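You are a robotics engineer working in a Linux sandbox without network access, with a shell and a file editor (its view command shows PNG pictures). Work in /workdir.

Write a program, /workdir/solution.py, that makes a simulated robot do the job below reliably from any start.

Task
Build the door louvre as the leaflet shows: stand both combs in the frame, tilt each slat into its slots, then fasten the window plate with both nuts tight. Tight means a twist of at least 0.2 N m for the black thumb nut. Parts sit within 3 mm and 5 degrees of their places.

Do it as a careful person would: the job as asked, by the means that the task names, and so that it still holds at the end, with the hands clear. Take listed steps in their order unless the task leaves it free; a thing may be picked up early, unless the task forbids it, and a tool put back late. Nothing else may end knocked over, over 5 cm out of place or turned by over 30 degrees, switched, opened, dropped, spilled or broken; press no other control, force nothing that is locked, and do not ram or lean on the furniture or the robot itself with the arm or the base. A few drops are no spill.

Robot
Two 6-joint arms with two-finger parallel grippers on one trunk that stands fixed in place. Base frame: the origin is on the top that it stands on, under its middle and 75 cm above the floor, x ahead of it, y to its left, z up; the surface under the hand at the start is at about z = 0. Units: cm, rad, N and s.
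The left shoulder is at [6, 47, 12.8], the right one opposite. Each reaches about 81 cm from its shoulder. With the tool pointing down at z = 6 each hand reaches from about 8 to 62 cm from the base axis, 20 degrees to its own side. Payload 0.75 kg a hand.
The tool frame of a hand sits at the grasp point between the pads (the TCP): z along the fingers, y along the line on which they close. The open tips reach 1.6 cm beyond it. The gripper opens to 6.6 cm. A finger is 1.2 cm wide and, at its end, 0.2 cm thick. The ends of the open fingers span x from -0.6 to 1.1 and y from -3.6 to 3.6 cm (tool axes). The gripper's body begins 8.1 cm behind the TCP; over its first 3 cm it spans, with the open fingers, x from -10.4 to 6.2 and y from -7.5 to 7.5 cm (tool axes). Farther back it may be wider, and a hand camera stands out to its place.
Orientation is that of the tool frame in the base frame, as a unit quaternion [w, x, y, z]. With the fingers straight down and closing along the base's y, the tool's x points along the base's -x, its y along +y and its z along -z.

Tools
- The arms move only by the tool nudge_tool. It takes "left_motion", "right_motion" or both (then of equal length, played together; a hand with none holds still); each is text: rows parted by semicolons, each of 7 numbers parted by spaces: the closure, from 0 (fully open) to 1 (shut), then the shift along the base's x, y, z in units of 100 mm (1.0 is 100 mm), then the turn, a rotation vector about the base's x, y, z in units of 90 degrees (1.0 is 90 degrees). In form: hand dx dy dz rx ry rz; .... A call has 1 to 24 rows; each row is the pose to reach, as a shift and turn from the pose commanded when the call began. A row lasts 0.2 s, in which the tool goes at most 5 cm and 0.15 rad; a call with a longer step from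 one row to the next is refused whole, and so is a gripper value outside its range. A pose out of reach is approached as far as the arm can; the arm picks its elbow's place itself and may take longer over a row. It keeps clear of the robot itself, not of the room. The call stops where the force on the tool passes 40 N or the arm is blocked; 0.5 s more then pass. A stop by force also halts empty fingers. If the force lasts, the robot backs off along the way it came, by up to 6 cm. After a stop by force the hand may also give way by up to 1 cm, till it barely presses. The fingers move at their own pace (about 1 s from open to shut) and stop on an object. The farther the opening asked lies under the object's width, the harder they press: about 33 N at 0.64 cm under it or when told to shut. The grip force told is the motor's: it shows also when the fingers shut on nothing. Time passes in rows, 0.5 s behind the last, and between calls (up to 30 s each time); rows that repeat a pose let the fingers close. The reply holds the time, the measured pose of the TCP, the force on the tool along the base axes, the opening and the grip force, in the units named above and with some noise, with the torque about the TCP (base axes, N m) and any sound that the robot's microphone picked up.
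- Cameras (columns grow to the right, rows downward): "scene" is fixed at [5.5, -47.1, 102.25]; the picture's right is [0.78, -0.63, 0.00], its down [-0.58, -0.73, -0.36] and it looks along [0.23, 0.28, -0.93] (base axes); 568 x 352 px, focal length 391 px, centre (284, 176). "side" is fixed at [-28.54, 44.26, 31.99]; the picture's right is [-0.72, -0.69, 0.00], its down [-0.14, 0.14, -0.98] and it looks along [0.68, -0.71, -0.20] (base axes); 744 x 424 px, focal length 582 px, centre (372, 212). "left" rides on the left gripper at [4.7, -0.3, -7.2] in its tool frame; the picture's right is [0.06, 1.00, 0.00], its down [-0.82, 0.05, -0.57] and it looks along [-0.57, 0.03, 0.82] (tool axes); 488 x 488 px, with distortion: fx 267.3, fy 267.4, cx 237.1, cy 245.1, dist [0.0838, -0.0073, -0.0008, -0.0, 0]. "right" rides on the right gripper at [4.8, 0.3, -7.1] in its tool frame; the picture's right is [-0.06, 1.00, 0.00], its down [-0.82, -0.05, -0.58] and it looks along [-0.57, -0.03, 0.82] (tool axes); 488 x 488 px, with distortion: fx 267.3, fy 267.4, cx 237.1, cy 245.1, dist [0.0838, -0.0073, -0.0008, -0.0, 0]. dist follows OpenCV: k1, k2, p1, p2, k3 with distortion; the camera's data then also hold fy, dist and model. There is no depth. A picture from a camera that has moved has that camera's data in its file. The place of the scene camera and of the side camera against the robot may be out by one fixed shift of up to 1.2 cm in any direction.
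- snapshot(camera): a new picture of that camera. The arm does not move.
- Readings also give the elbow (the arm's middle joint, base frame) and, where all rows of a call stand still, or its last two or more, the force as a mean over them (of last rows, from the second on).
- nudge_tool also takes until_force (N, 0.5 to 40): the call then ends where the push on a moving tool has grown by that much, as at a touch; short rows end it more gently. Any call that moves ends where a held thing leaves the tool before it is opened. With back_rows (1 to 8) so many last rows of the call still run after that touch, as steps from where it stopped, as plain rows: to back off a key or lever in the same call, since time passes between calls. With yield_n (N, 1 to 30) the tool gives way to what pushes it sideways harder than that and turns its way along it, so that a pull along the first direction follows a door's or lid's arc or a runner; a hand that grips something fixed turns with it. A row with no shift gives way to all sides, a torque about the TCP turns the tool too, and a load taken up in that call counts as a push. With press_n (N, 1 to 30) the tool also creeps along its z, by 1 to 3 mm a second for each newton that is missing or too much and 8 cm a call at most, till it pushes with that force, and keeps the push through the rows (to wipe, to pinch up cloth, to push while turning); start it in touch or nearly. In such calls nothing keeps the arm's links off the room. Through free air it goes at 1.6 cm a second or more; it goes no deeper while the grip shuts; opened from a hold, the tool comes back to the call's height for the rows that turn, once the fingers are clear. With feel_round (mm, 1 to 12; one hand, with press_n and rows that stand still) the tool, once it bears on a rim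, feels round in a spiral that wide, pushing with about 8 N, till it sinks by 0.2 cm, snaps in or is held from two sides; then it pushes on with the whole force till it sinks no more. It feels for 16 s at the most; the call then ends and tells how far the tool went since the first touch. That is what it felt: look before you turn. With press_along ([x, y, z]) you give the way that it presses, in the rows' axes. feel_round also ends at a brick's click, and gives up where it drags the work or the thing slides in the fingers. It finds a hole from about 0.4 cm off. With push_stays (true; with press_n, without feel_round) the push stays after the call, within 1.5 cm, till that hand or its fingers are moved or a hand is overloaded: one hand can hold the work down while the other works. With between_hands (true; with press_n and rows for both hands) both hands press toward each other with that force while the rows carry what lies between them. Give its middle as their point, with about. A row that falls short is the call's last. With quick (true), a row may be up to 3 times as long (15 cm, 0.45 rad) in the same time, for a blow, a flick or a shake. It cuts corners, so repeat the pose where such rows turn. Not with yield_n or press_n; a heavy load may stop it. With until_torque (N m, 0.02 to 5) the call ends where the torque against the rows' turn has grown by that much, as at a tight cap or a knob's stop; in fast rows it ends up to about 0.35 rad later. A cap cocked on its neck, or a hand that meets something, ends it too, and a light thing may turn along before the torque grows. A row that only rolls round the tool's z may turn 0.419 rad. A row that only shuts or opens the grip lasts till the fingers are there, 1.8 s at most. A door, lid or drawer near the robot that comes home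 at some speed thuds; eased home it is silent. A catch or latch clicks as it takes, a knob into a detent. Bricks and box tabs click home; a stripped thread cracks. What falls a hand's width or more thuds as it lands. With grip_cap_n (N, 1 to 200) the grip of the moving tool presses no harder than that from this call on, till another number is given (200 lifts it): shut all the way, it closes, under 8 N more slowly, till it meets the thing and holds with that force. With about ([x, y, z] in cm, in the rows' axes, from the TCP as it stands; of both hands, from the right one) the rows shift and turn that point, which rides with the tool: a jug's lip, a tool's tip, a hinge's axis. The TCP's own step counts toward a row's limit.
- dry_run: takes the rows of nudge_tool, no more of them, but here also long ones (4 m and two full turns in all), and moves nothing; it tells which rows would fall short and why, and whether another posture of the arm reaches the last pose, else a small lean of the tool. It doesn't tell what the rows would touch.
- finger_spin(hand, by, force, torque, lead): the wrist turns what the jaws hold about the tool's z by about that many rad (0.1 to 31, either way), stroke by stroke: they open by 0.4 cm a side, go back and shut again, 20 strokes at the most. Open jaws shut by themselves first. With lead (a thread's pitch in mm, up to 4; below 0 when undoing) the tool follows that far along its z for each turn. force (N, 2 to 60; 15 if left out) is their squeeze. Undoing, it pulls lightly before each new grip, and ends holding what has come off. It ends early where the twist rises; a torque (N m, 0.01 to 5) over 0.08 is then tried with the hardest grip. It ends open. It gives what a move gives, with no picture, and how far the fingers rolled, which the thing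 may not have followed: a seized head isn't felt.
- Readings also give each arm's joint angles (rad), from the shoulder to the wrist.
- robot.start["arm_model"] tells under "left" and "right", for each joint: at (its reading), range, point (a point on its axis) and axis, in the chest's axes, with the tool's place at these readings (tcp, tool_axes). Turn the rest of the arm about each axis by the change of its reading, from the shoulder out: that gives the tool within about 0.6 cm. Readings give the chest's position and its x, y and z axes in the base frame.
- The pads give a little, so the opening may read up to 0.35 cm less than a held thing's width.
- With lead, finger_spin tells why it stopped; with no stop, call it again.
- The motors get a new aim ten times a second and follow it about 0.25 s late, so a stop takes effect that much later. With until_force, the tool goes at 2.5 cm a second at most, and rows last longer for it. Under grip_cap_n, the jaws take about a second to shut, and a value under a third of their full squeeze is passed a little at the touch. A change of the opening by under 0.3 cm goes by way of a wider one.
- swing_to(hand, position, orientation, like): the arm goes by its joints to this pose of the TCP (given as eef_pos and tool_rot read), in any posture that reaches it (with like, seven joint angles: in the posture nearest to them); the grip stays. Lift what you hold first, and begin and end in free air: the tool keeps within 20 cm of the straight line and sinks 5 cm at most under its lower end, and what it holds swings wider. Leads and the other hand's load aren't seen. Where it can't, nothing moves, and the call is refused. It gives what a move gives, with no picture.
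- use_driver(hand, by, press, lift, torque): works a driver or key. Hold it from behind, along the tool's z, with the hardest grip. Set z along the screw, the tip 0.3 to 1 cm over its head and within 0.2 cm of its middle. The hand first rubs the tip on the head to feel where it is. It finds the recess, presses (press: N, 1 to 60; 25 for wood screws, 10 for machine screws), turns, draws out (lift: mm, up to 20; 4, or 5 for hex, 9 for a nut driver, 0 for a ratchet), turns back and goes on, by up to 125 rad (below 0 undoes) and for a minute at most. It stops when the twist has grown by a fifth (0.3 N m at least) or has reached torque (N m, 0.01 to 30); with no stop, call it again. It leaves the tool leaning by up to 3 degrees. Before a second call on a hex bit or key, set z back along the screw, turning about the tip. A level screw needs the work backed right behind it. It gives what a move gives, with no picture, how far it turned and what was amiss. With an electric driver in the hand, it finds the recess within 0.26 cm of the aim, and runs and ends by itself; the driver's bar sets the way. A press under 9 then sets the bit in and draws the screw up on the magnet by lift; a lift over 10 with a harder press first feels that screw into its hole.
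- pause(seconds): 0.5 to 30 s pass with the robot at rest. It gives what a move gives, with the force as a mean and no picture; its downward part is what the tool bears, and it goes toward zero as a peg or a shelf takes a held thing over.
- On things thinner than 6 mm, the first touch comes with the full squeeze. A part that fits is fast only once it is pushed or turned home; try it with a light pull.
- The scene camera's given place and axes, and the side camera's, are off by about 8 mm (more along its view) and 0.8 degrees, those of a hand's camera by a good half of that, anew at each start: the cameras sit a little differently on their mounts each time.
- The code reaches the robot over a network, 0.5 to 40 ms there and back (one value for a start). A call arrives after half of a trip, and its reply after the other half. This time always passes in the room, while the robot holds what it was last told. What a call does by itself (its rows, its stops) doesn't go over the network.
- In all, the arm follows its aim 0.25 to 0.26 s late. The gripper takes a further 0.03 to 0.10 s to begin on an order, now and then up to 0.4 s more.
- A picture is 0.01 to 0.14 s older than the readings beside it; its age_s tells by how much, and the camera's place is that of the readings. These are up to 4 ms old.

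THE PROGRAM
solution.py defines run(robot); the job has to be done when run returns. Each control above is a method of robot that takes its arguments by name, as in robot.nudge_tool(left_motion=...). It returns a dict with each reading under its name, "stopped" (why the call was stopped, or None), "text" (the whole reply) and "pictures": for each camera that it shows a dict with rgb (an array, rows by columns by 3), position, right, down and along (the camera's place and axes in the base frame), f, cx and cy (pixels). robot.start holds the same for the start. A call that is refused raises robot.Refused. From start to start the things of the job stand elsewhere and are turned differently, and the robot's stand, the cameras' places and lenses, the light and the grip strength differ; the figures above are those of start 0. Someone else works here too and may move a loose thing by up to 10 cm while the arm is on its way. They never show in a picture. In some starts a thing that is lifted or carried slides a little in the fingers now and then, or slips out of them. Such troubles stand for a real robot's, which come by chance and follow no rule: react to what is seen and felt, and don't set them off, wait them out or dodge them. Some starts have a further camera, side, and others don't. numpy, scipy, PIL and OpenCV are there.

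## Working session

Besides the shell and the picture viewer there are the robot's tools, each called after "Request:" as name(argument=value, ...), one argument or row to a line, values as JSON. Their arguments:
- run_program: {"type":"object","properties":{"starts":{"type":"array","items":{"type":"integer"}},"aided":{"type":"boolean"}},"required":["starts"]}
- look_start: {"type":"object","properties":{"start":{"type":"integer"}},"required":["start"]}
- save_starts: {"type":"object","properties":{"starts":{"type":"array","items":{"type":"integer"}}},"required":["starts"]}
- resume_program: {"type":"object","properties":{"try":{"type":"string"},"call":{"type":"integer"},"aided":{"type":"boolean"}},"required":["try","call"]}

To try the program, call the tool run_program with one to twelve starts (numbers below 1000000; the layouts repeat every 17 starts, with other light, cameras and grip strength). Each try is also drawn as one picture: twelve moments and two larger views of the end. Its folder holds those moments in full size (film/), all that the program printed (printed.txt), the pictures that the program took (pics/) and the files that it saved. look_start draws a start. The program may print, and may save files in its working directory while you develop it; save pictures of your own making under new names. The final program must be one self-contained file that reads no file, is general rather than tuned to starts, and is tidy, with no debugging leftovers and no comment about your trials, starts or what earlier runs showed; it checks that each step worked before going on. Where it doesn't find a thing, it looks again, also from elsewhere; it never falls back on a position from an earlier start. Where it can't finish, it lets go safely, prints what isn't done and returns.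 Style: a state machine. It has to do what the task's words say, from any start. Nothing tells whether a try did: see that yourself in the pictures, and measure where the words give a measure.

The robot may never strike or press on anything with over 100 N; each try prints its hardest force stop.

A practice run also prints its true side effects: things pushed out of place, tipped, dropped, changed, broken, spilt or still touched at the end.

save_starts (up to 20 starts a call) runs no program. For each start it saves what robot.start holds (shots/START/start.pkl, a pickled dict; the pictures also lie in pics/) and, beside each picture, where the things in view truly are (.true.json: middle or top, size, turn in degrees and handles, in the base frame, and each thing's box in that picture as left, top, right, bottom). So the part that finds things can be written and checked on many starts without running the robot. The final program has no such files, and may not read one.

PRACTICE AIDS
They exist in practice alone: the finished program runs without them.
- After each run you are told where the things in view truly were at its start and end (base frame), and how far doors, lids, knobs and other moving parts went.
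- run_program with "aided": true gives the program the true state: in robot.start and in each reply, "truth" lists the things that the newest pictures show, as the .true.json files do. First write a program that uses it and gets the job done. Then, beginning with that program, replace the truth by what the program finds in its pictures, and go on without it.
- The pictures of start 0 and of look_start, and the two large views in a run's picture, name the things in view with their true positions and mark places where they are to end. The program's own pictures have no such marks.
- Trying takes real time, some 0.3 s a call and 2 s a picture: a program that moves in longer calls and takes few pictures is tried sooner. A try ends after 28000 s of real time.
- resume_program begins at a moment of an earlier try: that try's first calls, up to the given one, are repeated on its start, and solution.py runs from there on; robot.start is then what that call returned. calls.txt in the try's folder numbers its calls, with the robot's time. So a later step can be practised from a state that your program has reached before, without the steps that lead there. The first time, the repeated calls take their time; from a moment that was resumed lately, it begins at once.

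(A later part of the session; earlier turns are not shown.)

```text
 486 796.0 roll  [-0.   -0.01 -0.01] q6 0.382 F [ 0.6 -0.7  4.6] T 0.08 [0.0, 0.07, 0.12] w 2.44 30.6 False
 487 796.8 roll  [-0.   -0.02 -0.  ] q6 0.428 F [1.5 1.1 6.3] T 0.10 [-0.02, 0.08, 0.14] w 2.44 30.7 False
 488 797.5 roll  [-0.01 -0.01  0.  ] q6 0.472 F [-0.2 -0.4  3.2] T 0.13 [-0.03, -0.1, 0.17] w 2.44 30.4 False
 489 798.4 roll  [-0.   -0.02 -0.01] q6 0.530 F [ 0.2 -0.5  5.2] T 0.15 [0.0, 0.11, 0.19] w 2.44 30.7 False
 490 799.1 roll  [-0.   -0.01 -0.  ] q6 0.580 F [ 0.2 -1.   5.1] T 0.15 [-0.01, 0.09, 0.19] w 2.44 31.2 False
 491 799.9 roll  [-0.01 -0.01 -0.  ] q6 0.622 F [ 0.7 -0.2  3.3] T 0.23 [-0.04, -0.07, 0.27] w 2.44 31.6 False
 492 800.6 roll  [ 0.   -0.04 -0.  ] q6 0.675 F [ 2.3 -0.1  4.6] T 0.25 [0.01, 0.06, 0.29] w 2.44 30.9 False
 493 801.3 roll  [-0.   -0.02 -0.01] q6 0.723 F [1.4 0.5 4.9] T 0.28 [0.01, -0.04, 0.32] w 2.44 31.1 False
 494 802.1 roll  [-0.02  0.    0.  ] q6 0.772 F [0.4 0.1 3.3] T 0.34 [-0.02, -0.1, 0.38] w 2.44 30.9 False
 495 802.8 roll  [ 0.01 -0.02 -0.01] q6 0.822 F [ 0.2 -0.2  6.7] T 0.35 [0.03, 0.09, 0.39] w 2.44 31.0 False
 496 805.0 grip  r [ 0.05  0.01 -0.    0.08 -0.14  0.  ] F [ 1.1 -0.5  0.8] w 3.74
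 497 806.4 push  r [ 0.11  0.07  0.02  0.09 -0.16 -0.1 ] F [ 0.3 -0.4 -1.6] w 3.74
== check call 497 t 806 real 1566 steps left 1
 498 808.2 move  r [ 0.02  0.01 -0.03  0.08  0.   -0.04] F [ 3.   0.9 -0.3] w 6.59
 498 808.2 move  l [-0.08  0.   -0.08  0.06  0.32  0.08] F [-1.9  2.6 -0.9] w 6.58
 499       look  r 0.90 455 [ 0.04  0.16  0.04  0.37 -0.09 -0.13]
           frame           [ 0.01  0.   -0.01 -0.    0.04  0.18] tot [-0.03 -0.07 -0.02 -0.04  0.12  0.19]
           meas    0.74 49 [-0.01  0.03 -0.09 -0.05  0.07  0.  ]
           meas    0.30 20 [ 0.01  0.03  0.05  0.05  0.01 -0.  ]
   TRUTH black thumb nut [-0.1  0.  -0.3] 47.0 0   seen [-0.01  0.03 -0.09 -0.05  0.07  0.  ]
== done call 499 t 808 real 1569 steps left 1
== choose call 499 t 808 real 1569 steps left 0
== finish call 499 t 808 real 1569 steps left 0
 500 810.3 move  l [ 0.13  0.03  0.18 -0.34 -0.57 -0.13] F [ 1.2 -2.4 -0.2] w 6.58
 500 810.3 move  r [ 0.01  0.11 -0.06 -0.1  -0.18 -0.03] F [2.3 0.3 0.8] w 6.59
The louvre is built and both nuts are tight.
END 500 810.3 1570.231262922287

start 55: the program ran to its end; ended at 728 s after 449 calls; force stops 0; side effects: none; picture: runs/021_start55/film.png
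truly, at the start (base frame, cm): comb plate middle [25.0, -24.5, 2.9], turned -90.0 degrees; comb plate middle [36.2, -59.0, 2.9], turned 0.0 degrees; louvre slat middle [43.6, -6.5, 2.8], turned -90.0 degrees; louvre slat middle [29.8, -6.5, 2.8], turned -90.0 degrees; louvre slat middle [43.6, -0.3, 2.8], turned -90.0 degrees; louvre slat middle [29.8, -0.3, 2.8], turned -90.0 degrees; louvre slat middle [43.6, 5.9, 2.8], turned -90.0 degrees; louvre slat middle [29.8, 5.9, 2.8], turned -90.0 degrees; louvre slat middle [43.6, 12.1, 2.8], turned -90.0 degrees; louvre slat middle [29.8, 12.1, 2.8], turned -90.0 degrees; louvre slat middle [31.2, -24.5, 2.8], turned 0.0 degrees; small window plate middle [36.2, -47.3, 2.8], turned 0.0 degrees; black thumb nut middle [20.3, 0.1, 0.8], turned -83.0 degrees; black thumb nut middle [31.9, -15.1, 2.0], turned 167.0 degrees; louvre frame middle [42.4, -24.5, 4.3], turned -90.0 degrees; green kitting board middle [36.2, -24.5, 1.4], turned -90.0 degrees
truly, at the end (base frame, cm): comb plate middle [47.1, -24.6, 3.8], turned -90.0 degrees; comb plate middle [37.6, -24.5, 3.8], turned -90.0 degrees; louvre slat middle [42.4, -16.3, 4.4], turned -91.0 degrees; louvre slat middle [42.5, -20.6, 4.4], turned -91.0 degrees; louvre slat middle [42.4, -22.7, 4.4], turned -91.0 degrees; louvre slat middle [42.5, -24.9, 4.4], turned 89.0 degrees; louvre slat middle [42.4, -27.0, 4.4], turned -91.0 degrees; louvre slat middle [42.4, -29.2, 4.4], turned 89.0 degrees; louvre slat middle [42.4, -31.3, 4.4], turned -91.0 degrees; louvre slat middle [42.5, -33.5, 4.4], turned 89.0 degrees; louvre slat middle [42.5, -18.4, 4.4], turned 89.0 degrees; small window plate middle [42.4, -24.5, 6.1], turned 90.0 degrees; black thumb nut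 middle [42.3, -36.3, 6.9], turned -114.0 degrees; black thumb nut middle [42.4, -12.7, 6.9], turned 134.0 degrees; green kitting board middle [36.2, -24.5, 1.4], turned -90.0 degrees; louvre frame middle [42.3, -24.5, 4.3], turned -90.0 degrees
 real 1469 steps left 1
 436 715.0 move  r [ 0.05 -0.13  0.1   0.01 -0.03 -0.1 ] F [2.6 1.2 0.1] w 6.55
 436 715.0 move  l [ 0.14  0.03 -0.16  0.33  0.    0.24] F [-0.8  0.3  1.2] w 6.59
 437       look  r 0.86 443 [ 0.07  0.05 -0.03  0.25 -0.11 -0.03]
           frame           [-0.05  0.03  0.01  0.01 -0.   -0.01] tot [-0.03 -0.   -0.05 -0.03  0.08  0.06]
           meas    0.79 52 [-0.01 -0.02 -0.07 -0.03  0.09 -0.  ]
           meas    0.26 17 [ 0.01 -0.01  0.12  0.02 -0.03  0.  ]
   TRUTH black thumb nut [-0.1  0.  -0.3] -113.0 0   seen [-0.01 -0.02 -0.07 -0.03  0.09 -0.  ]
== tighten call 437 t 715 real 1473 steps left 1
 438 717.5 move  r [-0.    0.    0.01 -0.17 -0.22  0.25] F [-0.2 -0.1  1.1] w 3.74
 439 718.6 grip  r [-0.17 -0.04 -0.17 -0.1   0.57  0.  ] F [-1.2  0.8  2.1] w 2.46
 440 719.4 roll  [0.04 0.   0.  ] q6 0.385 F [-0.4 -0.7  2.3] T 0.01 [0.07, 0.1, 0.05] w 2.44 33.2 False
 441 720.1 roll  [ 0.01 -0.01 -0.  ] q6 0.442 F [-1.9 -0.6  3.1] T 0.16 [0.04, 0.01, 0.2] w 2.42 32.9 False
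 442 720.8 roll  [-0.04 -0.   -0.01] q6 0.474 F [-3.  -0.2  4.6] T 0.25 [-0.02, -0.01, 0.29] w 2.42 32.9 False
 443 721.6 roll  [-0.05  0.   -0.01] q6 0.526 F [-3.  -0.3  6.5] T 0.40 [0.14, -0.01, 0.44] w 2.42 32.6 False
 444 722.3 roll  [-0.05  0.01 -0.01] q6 0.574 F [-3.6 -0.3  4.8] T 0.42 [0.15, -0.01, 0.46] w 2.42 33.0 False
 445 723.2 grip  r [ 0.07  0.01  0.01 -0.05 -0.22 -0.94] F [-1.7 -0.4  1. ] w 3.83
 446 724.6 push  r [ 0.11  0.01  0.02  0.04 -0.22 -0.17] F [ 0.5  0.5 -2.3] w 3.83
== check call 446 t 725 real 1491 steps left 1
 447 725.8 move  r [ 0.05 -0.05  0.08 -0.11  0.09 -0.1 ] F [2.9 0.8 0.4] w 6.6
 447 725.8 move  l [ 0.04 -0.04  0.13 -0.13 -0.    0.37] F [ 0.7 -0.9 -0.6] w 6.59
 448       look  r 0.88 456 [ 0.04  0.11 -0.03  0.26 -0.24  0.02]
           frame           [ 0.01 -0.04  0.03 -0.02  0.   -0.1 ] tot [-0.02 -0.04 -0.02 -0.05  0.08 -0.03]
           meas    0.76 50 [-0.01 -0.01 -0.06 -0.05 -0.01  0.  ]
           meas    0.76 50 [-0.04 -0.01 -0.71 -0.07  0.04 -0.  ]
   TRUTH black thumb nut [-0.1  0.  -0.3] -114.0 0   seen [-0.01 -0.01 -0.06 -0.05 -0.01  0.  ]
== done call 448 t 726 real 1493 steps left 1
== choose call 448 t 726 real 1493 steps left 0
== finish call 448 t 726 real 1493 steps left 0
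 449 727.9 move  l [ 0.12 -0.16  0.08 -0.5  -0.23 -0.14] F [ 1.7 -1.8  1.2] w 6.59
 449 727.9 move  r [-0.01 -0.03  0.02  0.02 -0.18  0.06] F [2.  0.8 0.6] w 6.6
The louvre is built and both nuts are tight.
END 449 727.9 1494.390453338623

start 57: the program ran to its end; ended at 1030 s after 557 calls; force stops 0; side effects: none; picture: runs/021_start57/film.png
truly, at the start (base frame, cm): comb plate middle [25.0, -24.5, 2.9], turned -90.0 degrees; comb plate middle [36.2, -59.0, 2.9], turned 0.0 degrees; louvre slat middle [43.6, -6.5, 2.8], turned -90.0 degrees; louvre slat middle [29.8, -6.5, 2.8], turned -90.0 degrees; louvre slat middle [43.6, -0.3, 2.8], turned -90.0 degrees; louvre slat middle [29.8, -0.3, 2.8], turned -90.0 degrees; louvre slat middle [43.6, 5.9, 2.8], turned -90.0 degrees; louvre slat middle [29.8, 5.9, 2.8], turned -90.0 degrees; louvre slat middle [43.6, 12.1, 2.8], turned -90.0 degrees; louvre slat middle [29.8, 12.1, 2.8], turned -90.0 degrees; louvre slat middle [31.2, -24.5, 2.8], turned 0.0 degrees; small window plate middle [36.2, -47.3, 2.8], turned 0.0 degrees; black thumb nut middle [14.9, -24.3, 0.8], turned 153.0 degrees; black thumb nut middle [17.2, -34.9, 0.8], turned -26.0 degrees; louvre frame middle [42.4, -24.5, 4.3], turned -90.0 degrees; green kitting board middle [36.2, -24.5, 1.4], turned -90.0 degrees
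truly, at the end (base frame, cm): comb plate middle [47.1, -24.5, 3.8], turned -90.0 degrees; comb plate middle [37.6, -24.5, 3.8], turned -90.0 degrees; louvre slat middle [42.4, -16.3, 4.4], turned -90.0 degrees; louvre slat middle [42.4, -20.6, 4.4], turned -90.0 degrees; louvre slat middle [42.5, -22.7, 4.4], turned -90.0 degrees; louvre slat middle [42.4, -24.9, 4.4], turned 90.0 degrees; louvre slat middle [42.4, -27.0, 4.4], turned -90.0 degrees; louvre slat middle [42.5, -29.2, 4.4], turned 90.0 degrees; louvre slat middle [42.4, -31.3, 4.4], turned -90.0 degrees; louvre slat middle [42.4, -33.5, 4.4], turned 90.0 degrees; louvre slat middle [42.4, -18.4, 4.4], turned 90.0 degrees; small window plate middle [42.3, -24.5, 6.1], turned 90.0 degrees; black thumb nut middle [42.3, -12.7, 6.9], turned 128.0 degrees; black thumb nut middle [42.3, -36.3, 6.9], turned -100.0 degrees; green kitting board middle [36.2, -24.5, 1.4], turned -90.0 degrees; louvre frame middle [42.3, -24.5, 4.3], turned -90.0 degrees
0.16 -0.25] F [-0.6  0.9  0.4] w 3.82
 541 1015.4 grip  r [-0.03 -0.03 -0.08 -0.12  0.11  0.11] F [1.  0.8 1.9] w 2.45
 542 1016.2 roll  [-0.02  0.    0.  ] q6 0.297 F [-1.3 -0.5  2. ] T 0.27 [0.04, -0.05, 0.31] w 2.48 27.3 False
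 543 1016.9 roll  [ 0.02 -0.01 -0.01] q6 0.350 F [-0.3  0.6  2.3] T 0.17 [-0.03, 0.04, 0.21] w 2.48 26.9 False
 544 1017.6 roll  [-0.04  0.    0.  ] q6 0.400 F [-1.4  0.1  1.2] T 0.21 [0.01, -0.06, 0.25] w 2.48 26.6 False
 545 1018.4 roll  [ 0.04 -0.01 -0.  ] q6 0.450 F [-1.1  1.2  2.6] T 0.14 [-0.01, 0.01, 0.18] w 2.48 27.3 False
 546 1019.1 roll  [-0.04  0.    0.  ] q6 0.499 F [-1.2 -0.2  0.3] T 0.09 [0.01, -0.05, 0.13] w 2.48 27.0 False
 547 1019.9 roll  [ 0.04 -0.01 -0.02] q6 0.552 F [-0.6  1.5  5.4] T 0.07 [0.02, 0.03, 0.11] w 2.48 27.3 False
 548 1020.6 roll  [-0.03  0.    0.  ] q6 0.602 F [-1.  -0.1  1.8] T 0.01 [0.0, -0.03, 0.05] w 2.45 27.1 False
 549 1021.3 roll  [-0.   -0.01 -0.01] q6 0.659 F [-1.   1.   4.1] T 0.12 [0.04, 0.1, 0.15] w 2.45 27.2 False
 550 1022.1 roll  [-0.05  0.01 -0.01] q6 0.698 F [-2.9  0.1  3.7] T 0.13 [0.01, -0.02, 0.17] w 2.45 27.3 False
 551 1022.8 roll  [-0.04  0.02 -0.01] q6 0.749 F [-4.1 -0.3  5.8] T 0.29 [0.12, -0.01, 0.33] w 2.45 26.9 False
 552 1023.5 roll  [-0.02 -0.    0.02] q6 0.788 F [-3.6 -0.6  9. ] T 0.39 [0.06, 0.0, 0.43] w 2.45 27.0 False
 553 1024.5 grip  r [ 0.12 -0.01 -0.02  0.01 -0.32 -1.18] F [-0.3 -2.3  0.6] w 3.85
 554 1025.9 push  r [ 0.12  0.02  0.02  0.07 -0.3   0.04] F [-0.1  0.5 -1.4] w 3.85
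== check call 554 t 1026 real 1891 steps left 1
 555 1027.5 move  r [ 0.05  0.03 -0.02  0.01 -0.17 -0.17] F [ 3.1  1.6 -0.9] w 6.59
 555 1027.5 move  l [0.06 0.03 0.05 0.1  0.03 0.01] F [ 2.6 -2.6  1.1] w 6.59
 556       look  r 0.80 412 [ 0.02  0.04  0.    0.19 -0.11 -0.01]
           frame           [-0.02 -0.02 -0.01 -0.    0.01 -0.  ] tot [-0.06 -0.09 -0.04  0.    0.08 -0.11]
           meas    0.73 48 [-0.    0.    0.01 -0.16  0.07  0.  ]
           meas    0.73 48 [-0.02 -0.   -0.64 -0.19  0.09 -0.  ]
   TRUTH black thumb nut [-0.1  0.  -0.3] -100.0 0   seen [-0.    0.    0.01 -0.16  0.07  0.  ]
== done call 556 t 1028 real 1893 steps left 1
== choose call 556 t 1028 real 1893 steps left 0
== finish call 556 t 1028 real 1893 steps left 0
 557 1029.7 move  l [-0.04 -0.07  0.12 -0.08 -0.01 -0.08] F [ 1.7 -1.5  0.4] w 6.59
 557 1029.7 move  r [ 0.12  0.18 -0.1   0.06 -0.71  0.08] F [1.5 0.3 0. ] w 6.59
The louvre is built and both nuts are tight.
END 557 1029.7 1894.8308584690094

start 60: the program ran to its end; ended at 762 s after 464 calls; force stops 0; side effects: none; picture: runs/021_start60/film.png
truly, at the start (base frame, cm): comb plate middle [25.0, -24.5, 2.9], turned -90.0 degrees; comb plate middle [36.2, -59.0, 2.9], turned 0.0 degrees; louvre slat middle [43.6, -6.5, 2.8], turned -90.0 degrees; louvre slat middle [29.8, -6.5, 2.8], turned -90.0 degrees; louvre slat middle [43.6, -0.3, 2.8], turned -90.0 degrees; louvre slat middle [29.8, -0.3, 2.8], turned -90.0 degrees; louvre slat middle [43.6, 5.9, 2.8], turned -90.0 degrees; louvre slat middle [29.8, 5.9, 2.8], turned -90.0 degrees; louvre slat middle [43.6, 12.1, 2.8], turned -90.0 degrees; louvre slat middle [29.8, 12.1, 2.8], turned -90.0 degrees; louvre slat middle [31.2, -24.5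, 2.8], turned 0.0 degrees; small window plate middle [36.2, -47.3, 2.8], turned 0.0 degrees; black thumb nut middle [19.3, -39.7, 0.8], turned 124.0 degrees; black thumb nut middle [18.9, -21.5, 0.8], turned -104.0 degrees; steel window plate middle [41.0, 53.0, 0.9], turned 0.0 degrees; steel window plate middle [41.0, 53.0, 0.8], turned 0.0 degrees
truly, at the end (base frame, cm): comb plate middle [47.1, -24.6, 3.8], turned -90.0 degrees; comb plate middle [37.6, -24.6, 3.8], turned -90.0 degrees; louvre slat middle [42.4, -16.3, 4.4], turned -90.0 degrees; louvre slat middle [42.4, -20.6, 4.4], turned -90.0 degrees; louvre slat middle [42.3, -22.8, 4.4], turned -90.0 degrees; louvre slat middle [42.4, -24.9, 4.4], turned 90.0 degrees; louvre slat middle [42.4, -27.1, 4.4], turned -90.0 degrees; louvre slat middle [42.4, -29.2, 4.4], turned 90.0 degrees; louvre slat middle [42.4, -31.4, 4.4], turned -90.0 degrees; louvre slat middle [42.4, -33.5, 4.4], turned 90.0 degrees; louvre slat middle [42.4, -18.5, 4.4], turned 90.0 degrees; small window plate middle [42.4, -24.6, 6.1], turned 90.0 degrees; black thumb nut middle [42.3, -36.4, 6.9], turned 11.0 degrees; black thumb nut middle [42.3, -12.8, 6.9], turned 175.0 degrees; green kitting board middle [36.2, -24.5, 1.4], turned -90.0 degrees; louvre frame middle [42.3, -24.6, 4.3], turned -90.0 degrees
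6  0.6  5.7] T 0.11 [-0.01, 0.03, 0.15] w 2.48 30.4 False
 448 747.8 roll  [ 0.01 -0.01 -0.01] q6 0.421 F [ 0.5 -0.1  4.2] T 0.08 [0.0, 0.07, 0.12] w 2.45 30.0 False
 449 748.6 roll  [ 0.01 -0.01 -0.01] q6 0.472 F [0.6 1.  3.6] T 0.05 [-0.04, 0.09, 0.09] w 2.45 30.4 False
 450 749.3 roll  [ 0.01 -0.03  0.  ] q6 0.520 F [1.2 0.6 3.9] T 0.13 [-0.01, 0.07, 0.17] w 2.45 29.6 False
 451 750.0 roll  [ 0.01 -0.01 -0.  ] q6 0.569 F [1.7 1.6 6.6] T 0.16 [-0.02, 0.05, 0.2] w 2.41 30.0 False
 452 750.8 roll  [-0.   -0.01 -0.01] q6 0.615 F [ 1.9 -0.7  5.6] T 0.18 [-0.01, 0.05, 0.22] w 2.41 29.5 False
 453 751.5 roll  [-0.   -0.01 -0.  ] q6 0.665 F [1.3 0.3 6.2] T 0.20 [0.01, 0.09, 0.24] w 2.41 30.3 False
 454 752.2 roll  [ 0.   -0.01 -0.  ] q6 0.715 F [1.3 0.4 5.8] T 0.18 [-0.02, 0.07, 0.22] w 2.41 29.9 False
 455 753.0 roll  [ 0.03 -0.01 -0.02] q6 0.761 F [0.8 0.  4.5] T 0.27 [0.01, 0.03, 0.31] w 2.41 29.9 False
 456 753.7 roll  [-0.   -0.01 -0.  ] q6 0.811 F [ 0.5 -1.1  3.1] T 0.30 [0.06, 0.02, 0.34] w 2.41 30.0 False
 457 754.4 roll  [-0.   -0.01 -0.  ] q6 0.860 F [ 0.3 -2.1  5.4] T 0.33 [-0.04, 0.02, 0.37] w 2.45 30.4 False
 458 755.2 roll  [ 0.   -0.02 -0.01] q6 0.909 F [0.9 0.1 5.1] T 0.30 [0.0, 0.05, 0.34] w 2.45 30.7 False
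 459 755.9 roll  [ 0.   -0.01  0.  ] q6 0.955 F [-0.2 -1.4  5.1] T 0.36 [-0.07, 0.04, 0.4] w 2.45 29.9 False
 460 757.3 grip  r [-0.07 -0.02  0.01 -0.18  0.19 -0.14] F [-1.2  0.5 -0.7] w 3.74
 461 758.6 push  r [ 0.05  0.03 -0.02  0.04  0.02 -0.1 ] F [-0.5  0.1 -1.7] w 3.74
== check call 461 t 759 real 1559 steps left 1
 462 760.4 move  r [ 0.    0.16 -0.03  0.4   0.18 -0.09] F [2.7 0.9 0.7] w 6.6
 462 760.4 move  l [ 0.02  0.14 -0.09  0.25  0.11  0.16] F [ 0.  -0.3  1.5] w 6.6
 463       look  r 0.92 498 [ 0.05  0.16 -0.04  0.39 -0.15  0.04]
           frame           [ 0.   -0.    0.02 -0.    0.   -0.15] tot [-0.12 -0.07  0.08 -0.03  0.13  0.05]
           meas    0.76 51 [-0.   -0.01 -0.08 -0.09  0.14  0.  ]
           meas    0.78 52 [-0.03 -0.01 -0.72 -0.09  0.13  0.  ]
   TRUTH black thumb nut [-0.1 -0.1 -0.3] 11.0 0   seen [-0.   -0.01 -0.08 -0.09  0.14  0.  ]
== done call 463 t 760 real 1562 steps left 1
== choose call 463 t 760 real 1562 steps left 0
== finish call 463 t 760 real 1562 steps left 0
 464 762.5 move  l [ 0.09 -0.05  0.15 -0.14 -0.31 -0.29] F [ 1.5 -2.3  0.8] w 6.6
 464 762.5 move  r [ 0.15 -0.26  0.15 -0.17 -0.09  0.15] F [2.7 0.3 0.3] w 6.6
The louvre is built and both nuts are tight.
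END 464 762.5 1563.4522495269775

start 61: the program ran to its end; ended at 741 s after 471 calls; force stops 0; side effects: none; picture: runs/021_start61/film.png
truly, at the start (base frame, cm): comb plate middle [25.0, -24.5, 2.9], turned -90.0 degrees; comb plate middle [36.2, -59.0, 2.9], turned 0.0 degrees; louvre slat middle [43.6, -6.5, 2.8], turned -90.0 degrees; louvre slat middle [29.8, -6.5, 2.8], turned -90.0 degrees; louvre slat middle [43.6, -0.3, 2.8], turned -90.0 degrees; louvre slat middle [29.8, -0.3, 2.8], turned -90.0 degrees; louvre slat middle [43.6, 5.9, 2.8], turned -90.0 degrees; louvre slat middle [29.8, 5.9, 2.8], turned -90.0 degrees; louvre slat middle [43.6, 12.1, 2.8], turned -90.0 degrees; louvre slat middle [29.8, 12.1, 2.8], turned -90.0 degrees; louvre slat middle [31.2, -24.5, 2.8], turned 0.0 degrees; small window plate middle [36.2, -47.3, 2.8], turned 0.0 degrees; black thumb nut middle [19.7, -23.7, 0.8], turned -137.0 degrees; black thumb nut middle [15.5, -14.0, 0.8], turned -94.0 degrees; louvre frame middle [42.4, -24.5, 4.3], turned -90.0 degrees; green kitting board middle [36.2, -24.5, 1.4], turned -90.0 degrees
truly, at the end (base frame, cm): comb plate middle [47.1, -24.5, 3.8], turned -90.0 degrees; comb plate middle [37.6, -24.5, 3.8], turned -90.0 degrees; louvre slat middle [42.5, -16.3, 4.4], turned -90.0 degrees; louvre slat middle [42.3, -20.6, 4.4], turned -90.0 degrees; louvre slat middle [42.3, -22.7, 4.4], turned -90.0 degrees; louvre slat middle [42.4, -24.9, 4.4], turned 90.0 degrees; louvre slat middle [42.4, -27.0, 4.4], turned -90.0 degrees; louvre slat middle [42.3, -29.2, 4.4], turned 90.0 degrees; louvre slat middle [42.4, -31.3, 4.4], turned -90.0 degrees; louvre slat middle [42.4,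 -33.5, 4.4], turned 90.0 degrees; louvre slat middle [42.3, -18.4, 4.4], turned 90.0 degrees; small window plate middle [42.4, -24.5, 6.1], turned 90.0 degrees; black thumb nut middle [42.3, -12.7, 6.9], turned -164.0 degrees; black thumb nut middle [42.3, -36.3, 6.9], turned -117.0 degrees; green kitting board middle [36.2, -24.5, 1.4], turned -90.0 degrees; louvre frame middle [42.3, -24.5, 4.3], turned -90.0 degrees
 [-0.04 -0.02 -0.   -0.    0.03 -0.09] tot [-0.06 -0.05 -0.03 -0.05  0.08  0.15]
           meas    0.81 54 [-0.   -0.01 -0.03 -0.09  0.21  0.  ]
           meas    0.78 52 [-0.03 -0.01 -0.67 -0.1   0.18  0.  ]
   TRUTH black thumb nut [-0.1  0.  -0.3] -114.0 0   seen [-0.   -0.01 -0.03 -0.09  0.21 -0.  ]
== tighten call 456 t 725 real 1463 steps left 1
 457 727.3 move  r [-0.13 -0.11 -0.02 -0.31 -0.04  0.21] F [-0.3  0.3  1.4] w 3.8
 458 728.4 move  r [-0.07  0.02 -0.17 -0.08 -0.03  0.09] F [-0.4  0.6  1.4] w 3.8
 459 729.5 move  r [ 0.01 -0.05 -0.03  0.05  0.08  0.22] F [-0.2  0.7  1.3] w 3.8
 460 730.5 grip  r [ 0.02  0.05 -0.02 -0.   -0.11 -0.12] F [0.5 0.7 3.7] w 2.48
 461 731.2 roll  [-0.01 -0.01  0.  ] q6 0.286 F [-1.1  0.   2. ] T 0.08 [-0.01, 0.0, 0.12] w 2.46 32.8 False
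 462 731.9 roll  [-0.01 -0.02 -0.01] q6 0.336 F [-0.9 -0.9  1.5] T 0.09 [0.01, -0.06, 0.13] w 2.44 33.1 False
 463 732.6 roll  [-0.01 -0.01 -0.01] q6 0.380 F [-1.6 -1.   4.1] T 0.14 [0.04, -0.03, 0.18] w 2.44 32.9 False
 464 733.3 roll  [ 0.03 -0.01 -0.01] q6 0.429 F [ 1.1 -0.2  5.6] T 0.28 [0.05, 0.02, 0.32] w 2.44 32.6 False
 465 734.1 roll  [-0.02 -0.01  0.  ] q6 0.477 F [-1.5  0.   3.7] T 0.33 [0.07, -0.09, 0.37] w 2.44 33.2 False
 466 734.8 roll  [ 0.02 -0.02 -0.  ] q6 0.523 F [-1.4 -0.5  5.1] T 0.34 [-0.08, 0.1, 0.38] w 2.44 32.6 False
 467 735.7 grip  r [ 0.01  0.03 -0.18  0.11  0.1  -0.92] F [ 1.  -0.5  0.6] w 3.84
 468 737.0 push  r [ 0.16  0.05  0.08 -0.1  -0.11 -0.17] F [-0.6 -0.9 -1.7] w 3.84
== check call 468 t 737 real 1486 steps left 1
 469 738.4 move  r [ 0.06 -0.1   0.1   0.16 -0.02 -0.25] F [2.6 0.9 0.2] w 6.59
 469 738.4 move  l [-0.02  0.11 -0.02  0.34  0.03  0.37] F [-0.5 -0.2  0.7] w 6.59
 470       look  r 0.79 401 [ 0.08  0.12  0.03  0.25 -0.18 -0.05]
           frame           [ 0.04  0.01 -0.01 -0.   -0.01 -0.1 ] tot [-0.02 -0.04 -0.04 -0.05  0.07  0.05]
           meas    0.71 47 [-0.01 -0.   -0.03 -0.09  0.03  0.  ]
           meas    0.71 47 [-0.04 -0.   -0.68 -0.06  0.04 -0.  ]
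   TRUTH black thumb nut [-0.1  0.  -0.3] -117.0 0   seen [-0.01 -0.   -0.03 -0.09  0.03  0.  ]
== done call 470 t 738 real 1489 steps left 1
== choose call 470 t 738 real 1489 steps left 0
== finish call 470 t 738 real 1489 steps left 0
 471 740.5 move  l [ 0.03 -0.13  0.06  0.04 -0.06 -0.  ] F [ 1.2 -2.5  0.8] w 6.59
 471 740.5 move  r [ 0.16 -0.04  0.03 -0.11 -0.13  0.17] F [ 2.5  0.1 -0.1] w 6.59
The louvre is built and both nuts are tight.
END 471 740.5 1490.6203496456146

start 62: the program ran to its end; ended at 721 s after 446 calls; force stops 0; side effects: none; picture: runs/021_start62/film.png
truly, at the start (base frame, cm): comb plate middle [25.0, -24.5, 2.9], turned -90.0 degrees; comb plate middle [36.2, -59.0, 2.9], turned 0.0 degrees; louvre slat middle [43.6, -6.5, 2.8], turned -90.0 degrees; louvre slat middle [29.8, -6.5, 2.8], turned -90.0 degrees; louvre slat middle [43.6, -0.3, 2.8], turned -90.0 degrees; louvre slat middle [29.8, -0.3, 2.8], turned -90.0 degrees; louvre slat middle [43.6, 5.9, 2.8], turned -90.0 degrees; louvre slat middle [29.8, 5.9, 2.8], turned -90.0 degrees; louvre slat middle [43.6, 12.1, 2.8], turned -90.0 degrees; louvre slat middle [29.8, 12.1, 2.8], turned -90.0 degrees; louvre slat middle [31.2, -24.5, 2.8], turned 0.0 degrees; small window plate middle [36.2, -47.3, 2.8], turned 0.0 degrees; black thumb nut middle [17.0, -19.9, 0.8], turned 52.0 degrees; black thumb nut middle [31.2, -34.5, 2.0], turned -90.0 degrees; louvre frame middle [42.4, -24.5, 4.3], turned -90.0 degrees; green kitting board middle [36.2, -24.5, 1.4], turned -90.0 degrees
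truly, at the end (base frame, cm): comb plate middle [47.1, -24.6, 3.8], turned -90.0 degrees; comb plate middle [37.6, -24.5, 3.8], turned -90.0 degrees; louvre slat middle [42.3, -16.3, 4.4], turned -90.0 degrees; louvre slat middle [42.4, -20.6, 4.4], turned -90.0 degrees; louvre slat middle [42.5, -22.7, 4.4], turned -90.0 degrees; louvre slat middle [42.4, -24.9, 4.4], turned 90.0 degrees; louvre slat middle [42.3, -27.0, 4.4], turned -90.0 degrees; louvre slat middle [42.3, -29.2, 4.4], turned 90.0 degrees; louvre slat middle [42.4, -31.3, 4.4], turned -90.0 degrees; louvre slat middle [42.4, -33.5, 4.4], turned 90.0 degrees; louvre slat middle [42.4, -18.4, 4.4], turned 90.0 degrees; small window plate middle [42.4, -24.5, 6.1], turned 90.0 degrees; black thumb nut middle [42.3, -12.7, 6.9], turned -64.0 degrees; black thumb nut middle [42.3, -36.3, 6.9], turned -114.0 degrees; green kitting board middle [36.2, -24.5, 1.4], turned -90.0 degrees; louvre frame middle [42.3, -24.5, 4.3], turned -90.0 degrees
4 real 1440 steps left 1
 433 708.3 move  r [-0.08 -0.03 -0.02 -0.05 -0.14  0.12] F [3.2 1.  1.3] w 6.6
 433 708.3 move  l [-0.   -0.11  0.18 -0.18 -0.06 -0.12] F [ 1.7 -2.7  0.2] w 6.58
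 434       look  r 0.89 461 [ 0.07  0.06 -0.09  0.33 -0.28  0.1 ]
           frame           [-0.05 -0.01  0.   -0.    0.   -0.17] tot [-0.05 -0.01  0.06 -0.06  0.13  0.19]
           meas    0.74 49 [-0.01 -0.04 -0.15 -0.06 -0.04  0.  ]
           meas    0.29 19 [ 0.   -0.03  0.02  0.08 -0.01 -0.  ]
   TRUTH black thumb nut [-0.1  0.  -0.3] -110.0 0   seen [-0.01 -0.04 -0.15 -0.06 -0.04  0.  ]
== tighten call 434 t 708 real 1445 steps left 1
 435 710.6 move  r [ 0.01  0.13  0.02  0.07 -0.22 -0.04] F [ 1.2 -0.2  1.7] w 3.8
 436 711.6 grip  r [ 0.01 -0.19 -0.05 -0.23 -0.01 -0.  ] F [ 1.1 -0.4  4.2] w 2.44
 437 712.3 roll  [ 0.   -0.01 -0.01] q6 0.288 F [-0.7  0.7  2.7] T 0.07 [0.04, 0.01, 0.11] w 2.44 32.7 False
 438 713.1 roll  [-0.   -0.01  0.  ] q6 0.326 F [-0.5 -0.2  3. ] T 0.20 [-0.08, 0.07, 0.24] w 2.42 33.5 False
 439 713.8 roll  [ 0.01 -0.01 -0.01] q6 0.380 F [-0.7 -0.6  4.5] T 0.28 [0.06, 0.04, 0.32] w 2.42 32.9 False
 440 714.6 roll  [-0.   -0.01 -0.01] q6 0.422 F [-0.1 -1.6  3.7] T 0.34 [0.01, 0.06, 0.38] w 2.42 32.6 False
 441 715.3 roll  [ 0.   -0.01  0.  ] q6 0.470 F [-1.6  0.2  3.1] T 0.38 [0.05, -0.06, 0.42] w 2.44 33.0 False
 442 716.2 grip  r [-0.06  0.07 -0.05  0.14  0.23 -1.04] F [-0.3  0.2  0.7] w 3.74
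 443 717.6 push  r [ 0.04 -0.04 -0.1  -0.08 -0.21 -0.2 ] F [ 0.8 -0.9 -1.5] w 3.74
== check call 443 t 718 real 1464 steps left 1
 444 718.9 move  r [ 0.14 -0.06 -0.01 -0.04 -0.15  0.13] F [3.3 1.9 0.3] w 6.6
 444 718.9 move  l [-0.04  0.   -0.16  0.28  0.18  0.02] F [0.1 0.6 0.8] w 6.58
 445       look  r 0.90 465 [ 0.08  0.1  -0.05  0.33 -0.14 -0.01]
           frame           [-0.04  0.04  0.01  0.01 -0.01 -0.01] tot [-0.09  0.03  0.07 -0.05  0.12  0.18]
           meas    0.83 55 [-0.   -0.04 -0.15 -0.07  0.17  0.  ]
           meas    0.29 19 [ 0.01 -0.01  0.05 -0.03 -0.03 -0.  ]
   TRUTH black thumb nut [-0.1  0.  -0.3] -114.0 0   seen [-0.   -0.04 -0.15 -0.07  0.17  0.  ]
== done call 445 t 719 real 1466 steps left 1
== choose call 445 t 719 real 1466 steps left 0
== finish call 445 t 719 real 1466 steps left 0
 446 721.2 move  l [-0.   -0.05  0.16 -0.33 -0.23  0.4 ] F [ 1.5 -1.8  0. ] w 6.58
 446 721.2 move  r [ 0.08 -0.02  0.19  0.24 -0.3  -0.3 ] F [1.4 0.7 1.2] w 6.6
The louvre is built and both nuts are tight.
END 446 721.2 1467.5081446170807

start 63: the program ran to its end; ended at 790 s after 480 calls; force stops 0; side effects: none; picture: runs/021_start63/film.png
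truly, at the start (base frame, cm): comb plate middle [25.0, -29.5, 2.9], turned -90.0 degrees; comb plate middle [36.2, -64.0, 2.9], turned 0.0 degrees; louvre slat middle [43.6, -11.5, 2.8], turned -90.0 degrees; louvre slat middle [29.8, -11.5, 2.8], turned -90.0 degrees; louvre slat middle [43.6, -5.3, 2.8], turned -90.0 degrees; louvre slat middle [29.8, -5.3, 2.8], turned -90.0 degrees; louvre slat middle [43.6, 0.9, 2.8], turned -90.0 degrees; louvre slat middle [29.8, 0.9, 2.8], turned -90.0 degrees; louvre slat middle [43.6, 7.1, 2.8], turned -90.0 degrees; louvre slat middle [29.8, 7.1, 2.8], turned -90.0 degrees; louvre slat middle [31.2, -29.5, 2.8], turned 0.0 degrees; small window plate middle [36.2, -52.3, 2.8], turned 0.0 degrees; black thumb nut middle [53.1, 4.1, 0.8], turned 7.0 degrees; black thumb nut middle [17.4, -34.9, 0.8], turned -103.0 degrees; louvre frame middle [42.4, -29.5, 4.3], turned -90.0 degrees; green kitting board middle [36.2, -29.5, 1.4], turned -90.0 degrees
truly, at the end (base frame, cm): comb plate middle [47.1, -29.6, 3.8], turned -90.0 degrees; comb plate middle [37.6, -29.5, 3.8], turned -90.0 degrees; louvre slat middle [42.4, -21.3, 4.4], turned -90.0 degrees; louvre slat middle [42.4, -25.6, 4.4], turned -90.0 degrees; louvre slat middle [42.4, -27.7, 4.4], turned -90.0 degrees; louvre slat middle [42.4, -29.9, 4.4], turned -90.0 degrees; louvre slat middle [42.4, -32.0, 4.4], turned -90.0 degrees; louvre slat middle [42.4, -34.2, 4.4], turned 90.0 degrees; louvre slat middle [42.4, -36.3, 4.4], turned -90.0 degrees; louvre slat middle [42.3, -38.5, 4.4], turned 90.0 degrees; louvre slat middle [42.4, -23.4, 4.4], turned -90.0 degrees; small window plate middle [42.3, -29.4, 6.1], turned 90.0 degrees; black thumb nut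 middle [42.3, -41.3, 6.9], turned -65.0 degrees; black thumb nut middle [42.3, -17.7, 6.9], turned -159.0 degrees; green kitting board middle [36.2, -29.5, 1.4], turned -90.0 degrees; louvre frame middle [42.3, -29.5, 4.3], turned -90.0 degrees
[-0.09  0.05  0.04 -0.    0.04 -0.08]
           meas    0.76 51 [ 0.02 -0.09 -0.03 -0.09  0.1  -0.  ]
           meas    0.78 52 [-0.01 -0.09 -0.68 -0.1   0.15  0.  ]
   TRUTH black thumb nut [-0.1 -5.  -0.3] -61.0 0   seen [ 0.02 -0.09 -0.03 -0.09  0.1   0.  ]
== tighten call 465 t 775 real 1592 steps left 1
 466 777.4 move  r [-0.07  0.01 -0.09  0.    0.25  0.35] F [-0.4  0.6  0.9] w 3.8
 467 778.4 grip  r [-0.01 -0.11 -0.07 -0.12  0.11 -0.11] F [0.2 0.1 3. ] w 2.47
 468 779.1 roll  [ 0.02 -0.   -0.01] q6 0.166 F [-0.7 -0.6  2.2] T 0.24 [0.05, -0.01, 0.28] w 2.5 31.3 False
 469 779.8 roll  [-0.   -0.01 -0.  ] q6 0.217 F [ 0.  -0.1  1.4] T 0.19 [0.06, 0.02, 0.23] w 2.47 31.0 False
 470 780.6 roll  [-0.   -0.   -0.01] q6 0.259 F [-1.6 -1.3  1.8] T 0.14 [-0.13, 0.0, 0.19] w 2.47 31.1 False
 471 781.3 roll  [ 0.   -0.01  0.  ] q6 0.318 F [-0.1 -0.8  2. ] T 0.14 [0.08, -0.02, 0.18] w 2.47 31.6 False
 472 782.1 roll  [-0.    0.   -0.01] q6 0.364 F [-0.8 -0.3  2.7] T 0.07 [0.04, -0.01, 0.11] w 2.44 30.8 False
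 473 782.8 roll  [-0.02 -0.   -0.  ] q6 0.411 F [-1.2 -0.8  1.9] T 0.16 [0.04, -0.03, 0.2] w 2.42 30.8 False
 474 783.5 roll  [-0.02 -0.   -0.02] q6 0.462 F [-0.7 -1.   7.3] T 0.34 [0.07, 0.08, 0.38] w 2.42 31.2 False
 475 784.3 roll  [-0.01  0.    0.  ] q6 0.511 F [-2.1 -0.4  6.8] T 0.34 [0.12, 0.0, 0.38] w 2.42 30.6 False
 476 785.6 grip  r [-0.06 -0.02  0.02 -0.09  0.13 -0.  ] F [-0.2  0.2 -1. ] w 3.82
 477 787.0 push  r [ 0.15  0.06 -0.02  0.24 -0.31 -0.25] F [ 0.7  0.1 -2.1] w 3.82
== check call 477 t 787 real 1614 steps left 1
 478 788.4 move  r [ 0.21  0.12  0.   -0.14 -0.04 -0.04] F [1.3 0.6 0.2] w 6.6
 478 788.4 move  l [ 0.01  0.02 -0.01  0.16  0.24 -0.  ] F [ 0.6 -1.5 -0.7] w 6.6
 479       look  r 0.84 417 [-0.01  0.04  0.02  0.03 -0.03  0.07]
           frame           [ 0.05 -0.02 -0.   -0.   -0.01 -0.06] tot [-0.03  0.03  0.04 -0.    0.03 -0.13]
           meas    0.82 54 [ 0.02 -0.08 -0.01 -0.16  0.21 -0.  ]
           meas    0.80 53 [-0.01 -0.08 -0.65 -0.11  0.2  -0.  ]
   TRUTH black thumb nut [-0.1 -5.  -0.3] -65.0 0   seen [ 0.02 -0.08 -0.01 -0.16  0.21  0.  ]
== done call 479 t 788 real 1617 steps left 1
== choose call 479 t 788 real 1617 steps left 0
== finish call 479 t 788 real 1617 steps left 0
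 480 790.4 move  l [ 0.13 -0.16  0.26 -0.29 -0.05 -0.11] F [ 1.7 -2.6  0.5] w 6.6
 480 790.4 move  r [ 0.03  0.2   0.08  0.08 -0.1  -0.17] F [2.6 0.2 1.1] w 6.6
The louvre is built and both nuts are tight.
END 480 790.4 1618.1537137031555

start 65: the program ran to its end; ended at 709 s after 442 calls; force stops 0; side effects: none; picture: runs/021_start65/film.png
truly, at the start (base frame, cm): comb plate middle [25.0, -24.5, 2.9], turned -90.0 degrees; comb plate middle [36.2, -59.0, 2.9], turned 0.0 degrees; louvre slat middle [43.6, -6.5, 2.8], turned -90.0 degrees; louvre slat middle [29.8, -6.5, 2.8], turned -90.0 degrees; louvre slat middle [43.6, -0.3, 2.8], turned -90.0 degrees; louvre slat middle [29.8, -0.3, 2.8], turned -90.0 degrees; louvre slat middle [43.6, 5.9, 2.8], turned -90.0 degrees; louvre slat middle [29.8, 5.9, 2.8], turned -90.0 degrees; louvre slat middle [43.6, 12.1, 2.8], turned -90.0 degrees; louvre slat middle [29.8, 12.1, 2.8], turned -90.0 degrees; louvre slat middle [31.2, -24.5, 2.8], turned 0.0 degrees; small window plate middle [36.2, -47.3, 2.8], turned 0.0 degrees; black thumb nut middle [19.2, -0.1, 0.8], turned 60.0 degrees; black thumb nut middle [16.8, -22.7, 0.8], turned 9.0 degrees; louvre frame middle [42.4, -24.5, 4.3], turned -90.0 degrees; green kitting board middle [36.2, -24.5, 1.4], turned -90.0 degrees
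truly, at the end (base frame, cm): comb plate middle [47.1, -24.6, 3.8], turned -90.0 degrees; comb plate middle [37.5, -24.6, 3.8], turned -90.0 degrees; louvre slat middle [42.3, -16.3, 4.4], turned -90.0 degrees; louvre slat middle [42.4, -20.6, 4.4], turned -90.0 degrees; louvre slat middle [42.3, -22.8, 4.4], turned -90.0 degrees; louvre slat middle [42.4, -24.9, 4.4], turned 90.0 degrees; louvre slat middle [42.3, -27.1, 4.4], turned -90.0 degrees; louvre slat middle [42.4, -29.2, 4.4], turned 90.0 degrees; louvre slat middle [42.4, -31.4, 4.4], turned -90.0 degrees; louvre slat middle [42.4, -33.5, 4.4], turned 90.0 degrees; louvre slat middle [42.4, -18.5, 4.4], turned -90.0 degrees; small window plate middle [42.3, -24.6, 6.1], turned 90.0 degrees; black thumb nut middle [42.3, -12.8, 6.9], turned 16.0 degrees; black thumb nut middle [42.3, -36.4, 6.9], turned -11.0 degrees; green kitting board middle [36.2, -24.5, 1.4], turned -90.0 degrees; louvre frame middle [42.3, -24.6, 4.3], turned -90.0 degrees
24  0.01  0.92] F [1.6 1.3 0.1] w 2.48
 428 691.8 roll  [ 0.22 -0.35 -0.04] q6 1.711 F [ 1.5 -0.1  0.4] T -0.29 [-0.06, 0.02, -0.25] w 2.46 26.7 True
 429 692.7 grip  r [ 0.05  0.06 -0.    0.26 -0.05  0.33] F [0.4 0.5 0. ] w 3.74
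 430 694.0 push  r [ 0.4   0.08  0.82  0.36 -1.39  0.08] F [ 0.7  0.2 -1.8] w 3.74
== check call 430 t 694 real 1461 steps left 1
 432 697.7 move  r [-0.11  0.03  0.05 -0.19  0.04 -0.29] F [3.1 1.2 0.3] w 6.6
 432 697.7 move  l [ 0.11  0.04 -0.32  0.54  0.27  0.1 ] F [-0.6 -0.4  0.3] w 6.6
 433       look  r 0.95 494 [ 0.03 -0.04  0.07  0.02 -0.2  -0.01]
           frame           [ 0.02 -0.04 -0.12 -0.05  0.   -0.11] tot [-0.07 -0.07 -0.04 -0.02  0.02 -0.09]
           meas    0.79 53 [ 0.01  0.    0.06 -0.12  0.15 -0.  ]
           meas    0.81 54 [-0.01  0.   -0.58 -0.12  0.13  0.  ]
   TRUTH black thumb nut [-0.1 -0.1 -0.3] -9.0 0   seen [ 0.01  0.    0.06 -0.11  0.15 -0.  ]
== tighten call 433 t 698 real 1467 steps left 1
 434 700.6 move  r [-0.05  0.07 -0.04 -0.11 -0.2   0.53] F [ 0.8 -0.1  2.5] w 3.8
 435 701.5 grip  r [-0.02 -0.07 -0.06  0.23  0.24 -0.34] F [0.5 1.4 3.4] w 2.44
 436 702.3 roll  [ 0.01 -0.01  0.  ] q6 0.235 F [0.6 0.3 3.7] T 0.33 [0.09, 0.06, 0.38] w 2.44 25.7 False
 437 703.0 roll  [-0.03 -0.01 -0.  ] q6 0.268 F [-0.6 -0.3  1.5] T 0.36 [-0.01, -0.08, 0.4] w 2.46 25.7 False
 438 703.9 grip  r [-0.    0.   -0.01  0.11 -0.04 -1.6 ] F [ 0.  -0.4 -0.3] w 3.76
 439 705.3 push  r [ 0.16  0.04  0.01 -0.01 -0.28 -0.06] F [-0.7  0.4 -1.6] w 3.76
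== check call 439 t 705 real 1479 steps left 1
 440 706.5 move  r [ 0.14 -0.06 -0.04 -0.04 -0.28 -0.28] F [1.3 1.  0.5] w 6.56
 440 706.5 move  l [ 0.09  0.12  0.1   0.06 -0.04  0.09] F [ 1.3 -1.8  0. ] w 6.6
 441       look  r 0.94 491 [ 0.    0.03  0.01  0.05 -0.05 -0.06]
           frame           [-0.03  0.01  0.14  0.05 -0.03 -0.  ] tot [-0.1  -0.06  0.1   0.03 -0.01 -0.09]
           meas    0.81 54 [ 0.01 -0.02  0.   -0.18  0.21 -0.  ]
           meas    0.79 53 [-0.02 -0.02 -0.64 -0.16  0.21  0.  ]
   TRUTH black thumb nut [-0.1 -0.1 -0.3] -11.0 0   seen [ 0.01 -0.02  0.   -0.18  0.22  0.  ]
== done call 441 t 706 real 1482 steps left 1
== choose call 441 t 706 real 1482 steps left 0
== finish call 441 t 706 real 1482 steps left 0
 442 708.6 move  l [ 0.1  -0.01  0.11  0.04 -0.09  0.45] F [ 1.9 -1.9  0.4] w 6.6
 442 708.6 move  r [-0.03 -0.19  0.11 -0.17 -0.1   0.03] F [1.7 0.5 0.8] w 6.56
The louvre is built and both nuts are tight.
END 442 708.6 1483.4887030124664

start 66: the program ran to its end; ended at 702 s after 440 calls; force stops 0; side effects: none; picture: runs/021_start66/film.png
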